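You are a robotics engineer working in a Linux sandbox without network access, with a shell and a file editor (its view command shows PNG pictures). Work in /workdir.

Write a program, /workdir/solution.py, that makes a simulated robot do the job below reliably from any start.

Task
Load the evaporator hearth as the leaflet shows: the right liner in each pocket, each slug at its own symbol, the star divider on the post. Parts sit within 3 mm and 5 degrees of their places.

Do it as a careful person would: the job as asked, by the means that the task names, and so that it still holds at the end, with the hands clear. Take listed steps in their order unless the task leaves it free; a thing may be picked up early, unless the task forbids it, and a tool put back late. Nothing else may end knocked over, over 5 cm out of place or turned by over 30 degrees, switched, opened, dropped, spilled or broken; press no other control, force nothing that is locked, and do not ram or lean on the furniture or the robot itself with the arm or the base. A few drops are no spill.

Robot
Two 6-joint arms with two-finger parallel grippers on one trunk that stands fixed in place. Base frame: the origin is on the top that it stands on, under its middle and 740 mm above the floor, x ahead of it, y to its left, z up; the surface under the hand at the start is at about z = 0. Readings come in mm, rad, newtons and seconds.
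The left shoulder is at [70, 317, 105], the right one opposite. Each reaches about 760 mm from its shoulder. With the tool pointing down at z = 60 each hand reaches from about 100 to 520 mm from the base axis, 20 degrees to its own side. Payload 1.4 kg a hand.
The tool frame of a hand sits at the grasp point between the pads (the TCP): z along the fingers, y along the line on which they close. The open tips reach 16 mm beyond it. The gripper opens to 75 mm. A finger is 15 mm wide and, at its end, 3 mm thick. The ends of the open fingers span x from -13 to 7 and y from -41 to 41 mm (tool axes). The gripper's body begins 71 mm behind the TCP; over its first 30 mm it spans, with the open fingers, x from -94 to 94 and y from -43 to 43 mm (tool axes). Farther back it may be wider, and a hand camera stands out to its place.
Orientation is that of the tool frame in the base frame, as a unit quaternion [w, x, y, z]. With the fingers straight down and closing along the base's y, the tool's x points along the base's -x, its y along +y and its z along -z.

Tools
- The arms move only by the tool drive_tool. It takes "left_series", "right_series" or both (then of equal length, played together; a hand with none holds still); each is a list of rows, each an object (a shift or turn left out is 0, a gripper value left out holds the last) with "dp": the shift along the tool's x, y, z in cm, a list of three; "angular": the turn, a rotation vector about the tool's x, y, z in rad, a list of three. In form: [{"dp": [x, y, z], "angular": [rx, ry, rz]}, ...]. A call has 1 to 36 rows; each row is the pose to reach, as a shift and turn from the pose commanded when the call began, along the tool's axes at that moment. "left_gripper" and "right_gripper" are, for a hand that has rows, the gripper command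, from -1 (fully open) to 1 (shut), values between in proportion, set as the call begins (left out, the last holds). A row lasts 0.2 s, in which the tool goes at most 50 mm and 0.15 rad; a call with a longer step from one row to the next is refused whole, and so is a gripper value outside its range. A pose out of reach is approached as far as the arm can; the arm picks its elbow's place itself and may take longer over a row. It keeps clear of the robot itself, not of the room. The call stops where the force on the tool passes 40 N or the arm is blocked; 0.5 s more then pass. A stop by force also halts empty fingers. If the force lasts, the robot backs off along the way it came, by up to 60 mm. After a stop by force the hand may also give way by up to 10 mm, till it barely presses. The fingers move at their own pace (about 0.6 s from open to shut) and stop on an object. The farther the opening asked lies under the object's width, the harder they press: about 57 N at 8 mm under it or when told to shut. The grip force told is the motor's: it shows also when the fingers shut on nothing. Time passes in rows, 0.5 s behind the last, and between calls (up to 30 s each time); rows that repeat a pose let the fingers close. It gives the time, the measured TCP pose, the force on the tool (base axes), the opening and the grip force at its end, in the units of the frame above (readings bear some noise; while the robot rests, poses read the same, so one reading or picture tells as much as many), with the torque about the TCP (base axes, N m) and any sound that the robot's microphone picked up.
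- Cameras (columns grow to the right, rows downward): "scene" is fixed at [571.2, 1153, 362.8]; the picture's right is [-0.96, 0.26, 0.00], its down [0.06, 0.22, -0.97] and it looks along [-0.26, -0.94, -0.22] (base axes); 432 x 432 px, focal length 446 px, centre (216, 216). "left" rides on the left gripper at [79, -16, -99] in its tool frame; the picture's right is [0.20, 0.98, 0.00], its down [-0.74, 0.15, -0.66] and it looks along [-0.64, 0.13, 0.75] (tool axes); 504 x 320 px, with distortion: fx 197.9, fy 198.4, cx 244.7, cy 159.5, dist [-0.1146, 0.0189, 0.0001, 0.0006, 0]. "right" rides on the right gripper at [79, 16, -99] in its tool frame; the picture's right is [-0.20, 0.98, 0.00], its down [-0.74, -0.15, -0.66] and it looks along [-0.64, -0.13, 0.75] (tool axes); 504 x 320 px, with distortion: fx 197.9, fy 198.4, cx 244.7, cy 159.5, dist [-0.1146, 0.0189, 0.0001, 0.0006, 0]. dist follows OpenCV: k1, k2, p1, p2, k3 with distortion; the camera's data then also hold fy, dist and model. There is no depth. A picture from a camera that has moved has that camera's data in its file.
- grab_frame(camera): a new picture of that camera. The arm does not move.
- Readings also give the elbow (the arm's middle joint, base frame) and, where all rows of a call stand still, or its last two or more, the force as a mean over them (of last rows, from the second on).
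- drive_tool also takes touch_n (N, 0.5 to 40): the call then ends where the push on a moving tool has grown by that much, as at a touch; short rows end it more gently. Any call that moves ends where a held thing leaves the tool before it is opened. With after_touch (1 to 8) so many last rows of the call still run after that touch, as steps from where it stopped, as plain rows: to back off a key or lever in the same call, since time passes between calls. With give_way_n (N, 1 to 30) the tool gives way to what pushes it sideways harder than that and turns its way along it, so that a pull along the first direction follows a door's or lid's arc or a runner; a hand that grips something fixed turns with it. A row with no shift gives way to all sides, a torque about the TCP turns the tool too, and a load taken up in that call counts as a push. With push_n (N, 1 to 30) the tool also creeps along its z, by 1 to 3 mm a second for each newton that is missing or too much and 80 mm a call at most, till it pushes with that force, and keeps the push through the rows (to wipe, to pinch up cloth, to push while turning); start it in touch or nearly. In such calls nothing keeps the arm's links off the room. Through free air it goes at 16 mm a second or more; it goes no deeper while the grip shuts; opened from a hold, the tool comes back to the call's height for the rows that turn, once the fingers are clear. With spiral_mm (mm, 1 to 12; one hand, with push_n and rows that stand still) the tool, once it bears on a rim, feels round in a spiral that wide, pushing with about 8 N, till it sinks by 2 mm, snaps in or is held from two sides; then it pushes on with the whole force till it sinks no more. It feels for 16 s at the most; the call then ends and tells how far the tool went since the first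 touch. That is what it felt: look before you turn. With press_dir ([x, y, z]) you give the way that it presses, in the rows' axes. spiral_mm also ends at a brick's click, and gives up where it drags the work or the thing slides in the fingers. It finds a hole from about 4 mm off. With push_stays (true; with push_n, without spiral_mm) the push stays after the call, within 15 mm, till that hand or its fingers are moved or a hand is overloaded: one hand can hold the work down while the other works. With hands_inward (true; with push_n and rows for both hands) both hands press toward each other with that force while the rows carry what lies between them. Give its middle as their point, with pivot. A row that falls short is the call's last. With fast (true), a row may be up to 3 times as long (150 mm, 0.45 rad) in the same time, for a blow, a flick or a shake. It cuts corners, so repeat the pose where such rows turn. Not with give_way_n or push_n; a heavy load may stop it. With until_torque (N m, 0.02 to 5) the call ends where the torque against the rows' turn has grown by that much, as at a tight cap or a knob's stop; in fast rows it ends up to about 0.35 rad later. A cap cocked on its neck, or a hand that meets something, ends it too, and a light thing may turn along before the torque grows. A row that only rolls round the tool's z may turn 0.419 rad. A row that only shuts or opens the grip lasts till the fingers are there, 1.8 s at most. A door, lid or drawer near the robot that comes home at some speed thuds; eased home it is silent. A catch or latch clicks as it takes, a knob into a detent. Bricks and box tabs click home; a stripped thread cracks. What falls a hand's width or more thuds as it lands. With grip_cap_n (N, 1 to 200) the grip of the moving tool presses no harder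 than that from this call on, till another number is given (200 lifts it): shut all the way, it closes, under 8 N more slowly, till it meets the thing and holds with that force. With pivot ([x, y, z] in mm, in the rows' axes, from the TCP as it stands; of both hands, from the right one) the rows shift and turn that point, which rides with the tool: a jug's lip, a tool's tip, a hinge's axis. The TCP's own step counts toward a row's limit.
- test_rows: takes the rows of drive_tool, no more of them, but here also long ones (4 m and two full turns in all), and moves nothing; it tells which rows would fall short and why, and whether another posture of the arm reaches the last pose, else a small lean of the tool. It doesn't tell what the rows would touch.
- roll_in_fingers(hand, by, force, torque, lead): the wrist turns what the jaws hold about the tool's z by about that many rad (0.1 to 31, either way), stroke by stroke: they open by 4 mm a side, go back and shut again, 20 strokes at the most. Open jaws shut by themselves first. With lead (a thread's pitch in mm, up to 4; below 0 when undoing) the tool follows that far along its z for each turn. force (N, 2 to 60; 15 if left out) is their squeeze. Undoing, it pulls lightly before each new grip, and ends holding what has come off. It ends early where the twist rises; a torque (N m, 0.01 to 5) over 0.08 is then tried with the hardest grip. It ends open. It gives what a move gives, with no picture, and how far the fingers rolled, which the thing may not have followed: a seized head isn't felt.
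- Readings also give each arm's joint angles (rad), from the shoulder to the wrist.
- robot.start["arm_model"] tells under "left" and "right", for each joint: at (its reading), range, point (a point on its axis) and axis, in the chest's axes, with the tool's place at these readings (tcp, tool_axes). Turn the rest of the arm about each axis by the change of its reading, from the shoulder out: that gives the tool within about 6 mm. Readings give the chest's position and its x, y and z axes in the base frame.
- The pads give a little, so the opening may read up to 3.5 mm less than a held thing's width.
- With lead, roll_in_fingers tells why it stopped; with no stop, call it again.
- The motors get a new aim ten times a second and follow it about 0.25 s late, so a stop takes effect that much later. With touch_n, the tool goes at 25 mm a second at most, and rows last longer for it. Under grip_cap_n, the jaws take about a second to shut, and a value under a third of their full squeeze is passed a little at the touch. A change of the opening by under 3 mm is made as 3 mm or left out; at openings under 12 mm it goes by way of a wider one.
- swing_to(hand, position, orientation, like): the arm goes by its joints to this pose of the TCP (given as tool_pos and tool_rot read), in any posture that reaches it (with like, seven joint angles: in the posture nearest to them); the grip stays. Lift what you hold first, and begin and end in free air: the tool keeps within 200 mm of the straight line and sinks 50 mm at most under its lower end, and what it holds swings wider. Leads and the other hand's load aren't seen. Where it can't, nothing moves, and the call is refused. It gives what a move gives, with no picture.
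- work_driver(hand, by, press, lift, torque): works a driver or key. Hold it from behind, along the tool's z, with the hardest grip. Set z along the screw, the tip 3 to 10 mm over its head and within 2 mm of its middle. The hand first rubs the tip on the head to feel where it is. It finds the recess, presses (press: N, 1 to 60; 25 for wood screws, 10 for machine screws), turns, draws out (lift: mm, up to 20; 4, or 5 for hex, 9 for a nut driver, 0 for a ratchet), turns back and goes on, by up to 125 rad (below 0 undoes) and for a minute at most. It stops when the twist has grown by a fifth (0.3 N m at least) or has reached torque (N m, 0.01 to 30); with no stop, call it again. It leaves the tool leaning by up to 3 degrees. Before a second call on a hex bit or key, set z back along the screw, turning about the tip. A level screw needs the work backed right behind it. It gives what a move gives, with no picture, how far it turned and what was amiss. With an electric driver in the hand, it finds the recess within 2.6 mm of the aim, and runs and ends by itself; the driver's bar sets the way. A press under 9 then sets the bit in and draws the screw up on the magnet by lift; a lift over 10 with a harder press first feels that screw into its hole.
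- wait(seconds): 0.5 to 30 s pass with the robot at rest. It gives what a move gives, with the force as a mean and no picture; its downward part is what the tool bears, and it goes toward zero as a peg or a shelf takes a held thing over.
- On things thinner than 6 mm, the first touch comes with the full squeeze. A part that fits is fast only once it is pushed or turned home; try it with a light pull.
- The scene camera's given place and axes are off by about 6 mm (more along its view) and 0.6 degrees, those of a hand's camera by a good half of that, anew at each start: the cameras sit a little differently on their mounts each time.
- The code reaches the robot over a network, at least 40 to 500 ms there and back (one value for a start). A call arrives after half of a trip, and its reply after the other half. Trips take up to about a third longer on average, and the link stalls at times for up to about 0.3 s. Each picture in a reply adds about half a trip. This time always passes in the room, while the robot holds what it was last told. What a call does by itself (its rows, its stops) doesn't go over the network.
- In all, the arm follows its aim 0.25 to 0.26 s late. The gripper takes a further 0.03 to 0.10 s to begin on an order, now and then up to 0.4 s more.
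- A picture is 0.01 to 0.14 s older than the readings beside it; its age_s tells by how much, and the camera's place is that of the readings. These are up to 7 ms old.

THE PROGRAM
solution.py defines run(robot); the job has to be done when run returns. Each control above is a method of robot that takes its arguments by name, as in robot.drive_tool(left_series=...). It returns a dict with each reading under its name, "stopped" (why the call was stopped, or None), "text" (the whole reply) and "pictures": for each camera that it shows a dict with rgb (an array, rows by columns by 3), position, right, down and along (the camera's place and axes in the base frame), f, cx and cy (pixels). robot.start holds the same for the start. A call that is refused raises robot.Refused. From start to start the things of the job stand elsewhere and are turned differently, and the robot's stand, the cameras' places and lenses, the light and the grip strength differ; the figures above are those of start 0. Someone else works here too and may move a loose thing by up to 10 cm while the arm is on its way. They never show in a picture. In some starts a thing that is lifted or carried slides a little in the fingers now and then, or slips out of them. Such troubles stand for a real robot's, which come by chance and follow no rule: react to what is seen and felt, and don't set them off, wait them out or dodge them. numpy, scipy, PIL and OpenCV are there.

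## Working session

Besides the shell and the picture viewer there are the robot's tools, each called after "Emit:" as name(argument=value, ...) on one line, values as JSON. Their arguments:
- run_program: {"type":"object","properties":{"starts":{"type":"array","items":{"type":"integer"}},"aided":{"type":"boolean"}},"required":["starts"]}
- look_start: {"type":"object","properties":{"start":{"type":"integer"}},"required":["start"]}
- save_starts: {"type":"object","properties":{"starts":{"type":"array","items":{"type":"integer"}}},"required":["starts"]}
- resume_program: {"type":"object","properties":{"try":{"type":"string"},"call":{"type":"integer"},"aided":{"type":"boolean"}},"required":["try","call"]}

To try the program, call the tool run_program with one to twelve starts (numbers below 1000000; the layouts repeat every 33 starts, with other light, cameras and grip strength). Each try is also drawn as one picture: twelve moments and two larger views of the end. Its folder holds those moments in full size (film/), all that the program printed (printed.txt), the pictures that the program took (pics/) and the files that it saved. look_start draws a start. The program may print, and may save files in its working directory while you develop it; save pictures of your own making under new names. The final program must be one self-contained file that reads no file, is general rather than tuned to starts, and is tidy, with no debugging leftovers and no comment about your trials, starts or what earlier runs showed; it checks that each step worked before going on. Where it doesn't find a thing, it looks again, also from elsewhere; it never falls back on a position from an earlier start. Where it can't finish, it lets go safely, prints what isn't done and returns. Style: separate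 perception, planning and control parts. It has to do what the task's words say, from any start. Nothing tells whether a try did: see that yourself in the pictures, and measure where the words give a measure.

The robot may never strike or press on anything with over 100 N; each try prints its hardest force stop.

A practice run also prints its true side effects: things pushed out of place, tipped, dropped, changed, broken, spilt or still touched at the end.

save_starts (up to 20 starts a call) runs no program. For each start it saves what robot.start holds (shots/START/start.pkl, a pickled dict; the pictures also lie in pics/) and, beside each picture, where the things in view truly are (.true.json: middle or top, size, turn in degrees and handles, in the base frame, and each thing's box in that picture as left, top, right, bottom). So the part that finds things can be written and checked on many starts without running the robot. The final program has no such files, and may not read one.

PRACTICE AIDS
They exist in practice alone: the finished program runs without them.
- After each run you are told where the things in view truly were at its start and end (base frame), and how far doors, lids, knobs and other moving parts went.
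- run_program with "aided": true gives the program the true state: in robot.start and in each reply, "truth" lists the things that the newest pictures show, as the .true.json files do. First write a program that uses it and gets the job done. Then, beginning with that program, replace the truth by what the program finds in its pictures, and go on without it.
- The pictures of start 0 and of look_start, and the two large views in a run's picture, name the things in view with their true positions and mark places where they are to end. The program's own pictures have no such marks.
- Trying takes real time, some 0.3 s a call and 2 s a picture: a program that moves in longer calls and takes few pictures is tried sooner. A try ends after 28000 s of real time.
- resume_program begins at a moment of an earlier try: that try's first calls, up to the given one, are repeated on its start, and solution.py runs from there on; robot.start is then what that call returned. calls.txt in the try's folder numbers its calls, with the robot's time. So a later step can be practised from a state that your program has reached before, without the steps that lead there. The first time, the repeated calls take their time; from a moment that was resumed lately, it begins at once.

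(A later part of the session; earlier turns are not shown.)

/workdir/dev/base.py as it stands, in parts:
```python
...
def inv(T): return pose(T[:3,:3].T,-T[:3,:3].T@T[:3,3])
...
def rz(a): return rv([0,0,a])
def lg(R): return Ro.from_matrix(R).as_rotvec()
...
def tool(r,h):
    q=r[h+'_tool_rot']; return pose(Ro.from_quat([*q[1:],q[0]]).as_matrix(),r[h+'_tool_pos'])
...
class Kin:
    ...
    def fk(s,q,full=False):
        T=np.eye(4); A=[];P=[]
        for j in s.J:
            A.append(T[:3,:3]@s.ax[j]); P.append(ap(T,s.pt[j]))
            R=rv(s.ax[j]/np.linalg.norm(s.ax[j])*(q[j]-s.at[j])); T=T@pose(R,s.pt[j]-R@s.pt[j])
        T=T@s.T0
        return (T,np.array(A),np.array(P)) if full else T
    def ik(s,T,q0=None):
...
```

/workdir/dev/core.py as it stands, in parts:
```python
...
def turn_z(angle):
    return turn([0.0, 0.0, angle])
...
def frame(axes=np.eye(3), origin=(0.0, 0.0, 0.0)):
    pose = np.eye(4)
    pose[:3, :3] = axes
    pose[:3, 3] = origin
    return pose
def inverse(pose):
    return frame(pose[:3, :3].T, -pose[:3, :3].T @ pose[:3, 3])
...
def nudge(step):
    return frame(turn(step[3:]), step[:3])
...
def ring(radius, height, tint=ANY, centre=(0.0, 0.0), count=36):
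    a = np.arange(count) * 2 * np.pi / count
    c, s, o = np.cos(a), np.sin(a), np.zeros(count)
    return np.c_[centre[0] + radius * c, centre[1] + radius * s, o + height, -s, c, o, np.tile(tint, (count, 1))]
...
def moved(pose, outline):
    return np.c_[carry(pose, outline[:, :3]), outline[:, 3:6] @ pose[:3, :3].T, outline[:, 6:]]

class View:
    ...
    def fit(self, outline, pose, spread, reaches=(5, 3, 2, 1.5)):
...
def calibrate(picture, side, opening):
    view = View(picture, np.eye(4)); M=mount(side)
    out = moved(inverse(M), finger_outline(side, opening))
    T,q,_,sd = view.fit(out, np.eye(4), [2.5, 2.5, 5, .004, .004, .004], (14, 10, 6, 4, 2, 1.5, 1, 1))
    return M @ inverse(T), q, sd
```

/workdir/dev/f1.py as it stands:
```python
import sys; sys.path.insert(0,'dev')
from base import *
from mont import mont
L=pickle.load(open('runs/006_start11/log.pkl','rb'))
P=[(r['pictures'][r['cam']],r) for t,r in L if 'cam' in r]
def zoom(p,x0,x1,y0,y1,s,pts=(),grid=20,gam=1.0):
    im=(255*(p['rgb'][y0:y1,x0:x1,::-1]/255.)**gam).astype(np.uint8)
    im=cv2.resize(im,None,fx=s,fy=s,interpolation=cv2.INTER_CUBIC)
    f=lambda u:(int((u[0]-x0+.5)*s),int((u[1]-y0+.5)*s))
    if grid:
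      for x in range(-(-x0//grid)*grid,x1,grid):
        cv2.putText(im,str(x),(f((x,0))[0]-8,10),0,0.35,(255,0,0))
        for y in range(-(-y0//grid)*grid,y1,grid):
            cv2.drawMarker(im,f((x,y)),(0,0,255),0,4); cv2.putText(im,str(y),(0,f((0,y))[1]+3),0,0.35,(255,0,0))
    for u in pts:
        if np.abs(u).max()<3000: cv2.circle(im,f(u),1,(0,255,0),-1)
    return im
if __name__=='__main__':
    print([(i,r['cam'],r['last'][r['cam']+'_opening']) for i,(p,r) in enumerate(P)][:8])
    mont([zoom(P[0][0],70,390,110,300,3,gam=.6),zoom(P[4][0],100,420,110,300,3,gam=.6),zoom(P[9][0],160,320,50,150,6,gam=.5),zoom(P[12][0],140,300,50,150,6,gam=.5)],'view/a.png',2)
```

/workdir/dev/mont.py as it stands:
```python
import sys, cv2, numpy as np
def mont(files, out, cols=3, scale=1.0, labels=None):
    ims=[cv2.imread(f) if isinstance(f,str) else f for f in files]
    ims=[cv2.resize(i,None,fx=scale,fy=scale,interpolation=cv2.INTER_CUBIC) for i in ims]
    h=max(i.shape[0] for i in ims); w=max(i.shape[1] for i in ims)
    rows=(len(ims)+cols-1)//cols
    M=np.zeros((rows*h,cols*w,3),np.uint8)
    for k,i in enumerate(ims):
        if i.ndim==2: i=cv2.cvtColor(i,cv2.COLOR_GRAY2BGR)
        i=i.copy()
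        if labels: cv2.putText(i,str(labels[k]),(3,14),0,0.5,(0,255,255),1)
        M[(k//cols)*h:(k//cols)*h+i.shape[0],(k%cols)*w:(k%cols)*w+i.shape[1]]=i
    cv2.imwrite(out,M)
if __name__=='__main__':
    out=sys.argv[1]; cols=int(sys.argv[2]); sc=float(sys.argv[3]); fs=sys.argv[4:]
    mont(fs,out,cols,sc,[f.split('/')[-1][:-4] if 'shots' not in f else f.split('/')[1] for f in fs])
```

```bash
cd /workdir; cat > dev/m4.py <<'E'
import sys; sys.path.insert(0,'dev')
from f1 import zoom
from base import *
from core import *
from mont import mont
truth=pickle.load(open('runs/005_start3/log.pkl','rb'))[0][1]['truth']
LL=np.array([[70,-35],[70,35],[0,-35],[0,35],[-70,-35],[-70,35]],float)
SL=np.array([[62,-31],[0,-31],[-62,-31],[62,31],[0,31],[-62,31]],float)
def place(L,c,a): return L@rz(np.radians(a))[:2,:2].T+c
def fit2(L,kind,c,a):
    X=np.array([x['centre'][:2] for x in truth if x['name'].endswith(kind)])
    idx=[np.argmin(np.linalg.norm(X-q,axis=1)) for q in place(L,c,a)]
    v=least_squares(lambda v:(place(L,v[:2],v[2])-X[idx]).ravel(),[*c,a]).x
    return place(L,v[:2],v[2])
LN=fit2(LL,'liner',[444,414],-123); SG=fit2(SL,'slug',[224,34],-130)
H=moved(frame(turn_z(np.radians(135.05)),[368,198,0]),np.vstack([ring(88,56,count=120)]+[ring(18.5,56,centre=52*np.array([np.cos(a),np.sin(a)])) for a in np.arange(6)*np.pi/3]))
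O=np.vstack([H]+[ring(15,27.5,centre=c) for c in SG]+[ring(19,27,centre=c) for c in LN]+[ring(15.6,27,-BRIGHT,centre=c) for c in LN])
ALL={}
for st in (3,36,69):
    L=pickle.load(open(f'runs/007_start{st}/log.pkl','rb')); s=L[0][1]; k=Kin(s,'left')
    M,q,_=calibrate(s['pictures']['left'],1,75)
    P=[(r['pictures'][r['cam']],r) for t,r in L if 'cam' in r]
    A=[];b=[];dq=np.zeros(6); rows=[]
    for i,(p,r) in enumerate(P):
        qq=np.array(r['last']['left_joint angles']); Tm=tool(r['last'],'left'); q2=qq.copy(); q2[k.J]+=dq
        v=View(p,k.fk(q2)@M); best=None
        rs=np.random.default_rng(0)
        for tr in range(60 if i==0 else 12):
            C=k.fk(q2)@nudge(rs.normal(size=6)*[4,4,2,.02,.02,.03]*(tr>0)); v.pose=M
            T,ql,seen,sd=v.fit(moved(inverse(C),O),np.eye(4),[10,10,10,.08,.08,.08],(12,9,6,4,3,2,1.5,1.5))
            if best is None or ql>best[0]: best=(ql,C@inverse(T))
        Tt=best[1]; qt,e=k.ik(Tt,qq); qm,_=k.ik(Tm,qq); dq=(qt-qm)[k.J]
        rows.append((qm,Tm,Tt))
        print(st,i,round(best[0],2),'tcp',np.round(Tt[:3,3]-Tm[:3,3],1),'rot',np.round(np.degrees(lg((inv(Tm)@Tt)[:3,:3])),1),'dq',np.round(np.degrees(dq),1))
    ALL[st]=(k,rows)
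pickle.dump(ALL,open('dev/kin.pkl','wb'))
E
python3 dev/m4.py
```

```text
3 0 0.79 tcp [-3.3 -2.5  0.2] rot [ 1.6 -1.3 -2.3] dq [-0.5 -1.7  1.9 -1.4 -1.6  1.8]
3 1 0.8 tcp [-2.5 -0.8  0.2] rot [ 1.4 -1.2 -2.5] dq [-0.8 -1.7  1.8 -1.4 -1.4  1.8]
3 2 0.78 tcp [-2.7 -1.  -0.2] rot [ 1.5 -1.3 -2.6] dq [-0.8 -1.7  1.9 -1.5 -1.5  1.8]
3 3 0.77 tcp [-2.7 -0.6  0.5] rot [ 1.5 -1.4 -2.6] dq [-0.9 -1.8  1.9 -1.4 -1.6  1.7]
3 4 0.78 tcp [-2.6 -0.9  0.2] rot [ 1.6 -1.3 -2.6] dq [-0.9 -1.7  1.8 -1.4 -1.6  1.7]
3 5 0.79 tcp [-2.6 -0.9  0.3] rot [ 1.5 -1.2 -2.6] dq [-0.9 -1.7  1.7 -1.3 -1.6  1.8]
3 6 0.78 tcp [-2.6 -1.   0.2] rot [ 1.5 -1.3 -2.6] dq [-0.9 -1.7  1.8 -1.4 -1.6  1.8]
3 7 0.78 tcp [-2.4 -0.9  0.4] rot [ 1.5 -1.3 -2.5] dq [-0.9 -1.7  1.8 -1.4 -1.6  1.7]
3 8 0.8 tcp [-2.3 -0.4  0.4] rot [ 1.4 -1.3 -2.5] dq [-0.9 -1.7  1.7 -1.3 -1.4  1.6]
3 9 0.79 tcp [-2.7 -1.1  0.2] rot [ 1.5 -1.4 -2.5] dq [-0.8 -1.8  1.9 -1.5 -1.6  1.7]
3 10 0.78 tcp [-2.9 -1.4  0.4] rot [ 1.6 -1.4 -2.5] dq [-0.8 -1.9  2.  -1.5 -1.6  1.8]
3 11 0.78 tcp [-2.7 -1.4  0.3] rot [ 1.5 -1.4 -2.3] dq [-0.7 -1.8  1.9 -1.5 -1.5  1.7]
3 12 0.57 tcp [-0.3 -2.1  3.1] rot [ 1.   0.8 -2.3] dq [-0.2 -1.2  0.7 -0.4 -0.9  2.2]
3 13 0.49 tcp [-0.6 -1.   0.8] rot [ 1.5 -0.4 -2.8] dq [-0.6 -1.6  1.6 -1.3 -1.   2.2]
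3 14 0.81 tcp [-3.4 -0.7 -1. ] rot [ 0.7 -1.8 -2.6] dq [-0.8 -1.3  1.4 -1.1 -1.8  1.8]
3 15 0.68 tcp [-3.5  0.4 -0.8] rot [-0.3 -1.9 -2.7] dq [-0.9 -0.9  0.7 -0.5 -1.9  1.8]
3 16 0.82 tcp [-3.3 -2.9  1.3] rot [ 1.4 -0.9 -2. ] dq [-0.4 -1.3  1.  -0.6 -1.6  1.6]
3 17 0.75 tcp [-3.1 -2.4  1.5] rot [ 1.4 -1.  -1.8] dq [-0.6 -1.5  1.  -0.5 -1.8  1.3]
3 18 0.74 tcp [-3.3 -2.3  1.4] rot [ 1.4 -1.  -2.1] dq [-0.5 -1.4  1.  -0.6 -1.5  1.6]
3 19 0.68 tcp [-0.5 -1.9  0.3] rot [ 1.6 -1.4 -2.5] dq [-0.8 -1.4  1.5 -1.4 -1.6  1.6]
3 20 0.7 tcp [ 0.5 -0.2  0.9] rot [ 2.2 -1.  -2.4] dq [-1.1 -0.9  1.1 -1.2 -2.3  1.2]
3 21 0.78 tcp [ 0.7 -0.3  1.2] rot [ 1.6 -0.5 -2.4] dq [-0.8 -0.4  0.4 -0.6 -1.8  1.7]
3 22 0.68 tcp [-0.7  1.4 -0.4] rot [ 0.3 -2.3 -2.7] dq [-1.3 -0.8  1.  -1.2 -2.1  1.4]
3 23 0.68 tcp [-0.6 -0.3  0.4] rot [ 1.6 -1.7 -2.8] dq [-1.2 -1.7  1.8 -1.7 -1.7  1.6]
3 24 0.76 tcp [-4.9 -1.3 -0.8] rot [ 1.3 -1.  -2.6] dq [-0.3 -1.4  1.4 -0.9 -1.4  2.3]
3 25 0.78 tcp [-5.6 -0.3 -3.3] rot [ 1.2 -0.5 -2.6] dq [-0.1 -0.9  1.8 -1.4 -1.2  2.5]
3 26 0.49 tcp [-4.1 -2.6 -2. ] rot [ 0.7  0.6 -2.3] dq [ 0.2 -0.4  1.1 -0.9 -0.9  2.5]
3 27 0.81 tcp [-4.8  0.3 -2.2] rot [ 0.7 -0.4 -2.4] dq [-0.  -0.9  1.5 -1.  -0.7  2.4]
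36 0 0.82 tcp [-3.3 -2.5  0.2] rot [ 1.4 -1.2 -2.6] dq [-0.5 -1.7  1.8 -1.4 -1.4  2.1]
36 1 0.82 tcp [-2.8 -1.2 -0.1] rot [ 1.3 -1.2 -2.9] dq [-0.7 -1.7  1.9 -1.4 -1.4  2.2]
36 2 0.82 tcp [-2.6 -1.3 -0.4] rot [ 1.4 -1.  -2.9] dq [-0.8 -1.5  1.7 -1.3 -1.4  2.2]
36 3 0.83 tcp [-2.9 -1.5  0.3] rot [ 1.4 -1.2 -2.9] dq [-0.7 -1.6  1.7 -1.3 -1.4  2.2]
36 4 0.83 tcp [-3.  -1.9  0.2] rot [ 1.4 -1.1 -2.9] dq [-0.6 -1.5  1.6 -1.2 -1.4  2.3]
36 5 0.83 tcp [-2.8 -1.2  0.4] rot [ 1.4 -1.2 -2.9] dq [-0.7 -1.7  1.7 -1.3 -1.4  2.2]
36 6 0.83 tcp [-2.8 -1.2  0.3] rot [ 1.3 -1.2 -2.9] dq [-0.7 -1.7  1.8 -1.3 -1.3  2.2]
36 7 0.82 tcp [-2.7 -1.2  0.2] rot [ 1.4 -1.2 -3. ] dq [-0.8 -1.6  1.7 -1.3 -1.4  2.3]
36 8 0.83 tcp [-2.8 -0.9  0.2] rot [ 1.2 -1.3 -2.8] dq [-0.7 -1.8  1.9 -1.4 -1.3  2.1]
36 9 0.82 tcp [-2.9 -1.7  0.3] rot [ 1.4 -1.3 -2.9] dq [-0.6 -1.7  1.8 -1.4 -1.4  2.3]
36 10 0.83 tcp [-2.9 -1.6  0.4] rot [ 1.5 -1.2 -2.8] dq [-0.7 -1.7  1.7 -1.3 -1.5  2.2]
36 11 0.83 tcp [-2.7 -1.7  0.3] rot [ 1.4 -1.2 -2.8] dq [-0.6 -1.6  1.7 -1.3 -1.4  2.2]
36 12 0.66 tcp [-0.1 -2.1  3.8] rot [ 0.9  1.2 -2.6] dq [-0.4 -1.1  0.5 -0.2 -1.3  2.3]
36 13 0.53 tcp [-1.3 -1.3  2.8] rot [ 1.6  0.1 -3.1] dq [-0.7 -1.5  1.1 -0.6 -1.3  2.4]
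36 14 0.85 tcp [-3.6 -1.  -1. ] rot [ 0.7 -1.7 -3. ] dq [-0.8 -1.3  1.4 -1.1 -1.6  2.3]
36 15 0.68 tcp [-3.7  0.1 -0.3] rot [-0.1 -1.6 -3.1] dq [-0.7 -0.7  0.5 -0.3 -1.6  2.4]
36 16 0.88 tcp [-3.1 -2.8  1.3] rot [ 1.3 -0.7 -2.5] dq [-0.5 -1.1  0.8 -0.4 -1.6  2.1]
36 17 0.83 tcp [-2.7 -2.8  1.4] rot [ 1.3 -0.9 -2.2] dq [-0.6 -1.3  0.9 -0.5 -1.7  1.8]
36 18 0.87 tcp [-3.8 -2.7  1. ] rot [ 1.4 -1.1 -2.5] dq [-0.5 -1.6  1.2 -0.8 -1.5  2. ]
36 19 0.71 tcp [-0.6 -2.3  0.2] rot [ 1.4 -1.4 -3. ] dq [-0.7 -1.5  1.6 -1.5 -1.4  2.3]
36 20 0.72 tcp [ 0.9 -0.5  0.9] rot [ 1.9 -0.9 -2.8] dq [-1.  -0.8  0.9 -1.1 -2.   1.8]
36 21 0.76 tcp [ 0.9 -0.5  1. ] rot [ 1.5 -0.7 -2.7] dq [-0.8 -0.5  0.7 -0.9 -1.8  2. ]
36 22 0.72 tcp [-1.   1.5 -0.8] rot [ 0.2 -2.2 -3.2] dq [-1.2 -0.9  1.1 -1.4 -1.9  1.9]
36 23 0.73 tcp [-0.3 -0.1  0.3] rot [ 1.5 -1.4 -3.1] dq [-1.2 -1.3  1.4 -1.4 -1.7  1.9]
36 24 0.81 tcp [-5.2 -1.4 -1. ] rot [ 1.1 -0.9 -2.9] dq [-0.2 -1.3  1.4 -0.9 -1.1  2.7]
36 25 0.8 tcp [-5.2  0.1 -2.9] rot [ 1.1 -0.6 -2.9] dq [-0.2 -1.   1.9 -1.5 -1.1  2.7]
36 26 0.55 tcp [-4.9 -2.5 -2.1] rot [ 0.8  0.3 -2.7] dq [ 0.4 -0.9  1.7 -1.3 -0.7  3.1]
36 27 0.81 tcp [-5.1  0.4 -2.2] rot [ 0.7 -0.4 -2.8] dq [ 0.  -0.9  1.5 -1.  -0.6  2.8]
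69 0 0.84 tcp [-3.6 -2.6 -0.1] rot [ 1.6 -1.1 -2.2] dq [-0.5 -1.7  1.9 -1.4 -1.6  1.7]
69 1 0.84 tcp [-2.9 -0.7  0. ] rot [ 1.6 -1.1 -2.5] dq [-0.9 -1.6  1.8 -1.3 -1.6  1.6]
69 2 0.84 tcp [-2.8 -1.1 -0.2] rot [ 1.7 -1.  -2.5] dq [-0.9 -1.5  1.7 -1.3 -1.8  1.6]
69 3 0.85 tcp [-3.1 -1.   0.1] rot [ 1.6 -1.2 -2.5] dq [-0.8 -1.8  1.9 -1.4 -1.7  1.7]
69 4 0.83 tcp [-2.9 -1.1  0.1] rot [ 1.6 -1.1 -2.5] dq [-0.8 -1.6  1.7 -1.2 -1.6  1.7]
69 5 0.85 tcp [-3.  -1.   0.3] rot [ 1.5 -1.3 -2.5] dq [-0.8 -1.8  1.9 -1.4 -1.6  1.7]
69 6 0.84 tcp [-3.2 -0.9  0.1] rot [ 1.5 -1.2 -2.5] dq [-0.8 -1.8  1.9 -1.3 -1.6  1.7]
69 7 0.84 tcp [-2.8 -0.9  0. ] rot [ 1.6 -1.2 -2.5] dq [-0.8 -1.7  1.8 -1.4 -1.6  1.6]
69 8 0.84 tcp [-3.  -0.6  0.1] rot [ 1.5 -1.3 -2.4] dq [-0.8 -1.8  1.9 -1.4 -1.5  1.6]
69 9 0.85 tcp [-3.2 -1.4  0.2] rot [ 1.7 -1.2 -2.4] dq [-0.8 -1.8  1.9 -1.4 -1.7  1.7]
69 10 0.84 tcp [-3.2 -1.6  0.2] rot [ 1.6 -1.2 -2.3] dq [-0.7 -1.8  1.9 -1.4 -1.7  1.7]
69 11 0.84 tcp [-2.9 -1.2  0.2] rot [ 1.8 -1.2 -2.4] dq [-0.9 -1.7  1.8 -1.3 -1.8  1.5]
69 12 0.65 tcp [-0.1 -2.3  4.1] rot [ 1.1  1.4 -2.3] dq [-0.5 -1.2  0.6 -0.4 -1.5  1.8]
69 13 0.55 tcp [-1.6 -0.9  2.7] rot [ 1.8  0.2 -2.6] dq [-0.9 -1.5  1.2 -0.7 -1.6  1.7]
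69 14 0.86 tcp [-3.5 -0.6 -1.1] rot [ 0.9 -1.4 -2.6] dq [-0.8 -1.   1.2 -0.8 -1.6  1.8]
69 15 0.64 tcp [-3.5  0.5 -0.4] rot [-0.  -1.5 -2.7] dq [-0.7 -0.6  0.5 -0.2 -1.5  1.9]
69 16 0.88 tcp [-3.4 -2.7  1.4] rot [ 1.7 -0.5 -1.8] dq [-0.6 -1.   0.6 -0.1 -2.   1.3]
69 17 0.85 tcp [-3.2 -2.3  1.6] rot [ 1.5 -0.6 -1.9] dq [-0.7 -1.2  0.6 -0.  -2.   1.3]
69 18 0.87 tcp [-3.9 -2.3  0.8] rot [ 1.7 -1.1 -2.1] dq [-0.7 -1.6  1.3 -0.8 -1.9  1.4]
69 19 0.71 tcp [-0.9 -2.2 -0. ] rot [ 1.8 -1.3 -2.4] dq [-0.9 -1.5  1.6 -1.4 -1.8  1.5]
69 20 0.74 tcp [ 0.6 -0.4  1. ] rot [ 2.1 -0.7 -2.4] dq [-1.1 -0.6  0.6 -0.7 -2.2  1.3]
69 21 0.76 tcp [ 0.5 -0.3  1.1] rot [ 1.8 -0.6 -2.4] dq [-0.9 -0.5  0.6 -0.7 -2.1  1.5]
69 22 0.74 tcp [-1.   1.5 -0.6] rot [ 0.4 -1.9 -2.7] dq [-1.2 -0.5  0.6 -0.8 -1.8  1.6]
69 23 0.71 tcp [-0.3  0.4  0.2] rot [ 2.  -1.4 -2.6] dq [-1.5 -1.3  1.4 -1.4 -2.2  1.1]
69 24 0.83 tcp [-5.1 -1.4 -1.3] rot [ 1.3 -0.8 -2.6] dq [-0.3 -1.2  1.4 -0.9 -1.4  2.3]
69 25 0.81 tcp [-5.5 -0.2 -3.2] rot [ 1.4 -0.3 -2.5] dq [-0.2 -0.7  1.6 -1.2 -1.4  2.3]
69 26 0.57 tcp [-4.7 -2.5 -2. ] rot [ 1.1  0.8 -2.2] dq [ 0.1 -0.7  1.5 -1.2 -1.3  2.3]
69 27 0.84 tcp [-5.   0.4 -2.2] rot [ 0.9 -0.3 -2.3] dq [-0.1 -0.8  1.4 -0.9 -0.9  2.2]
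```

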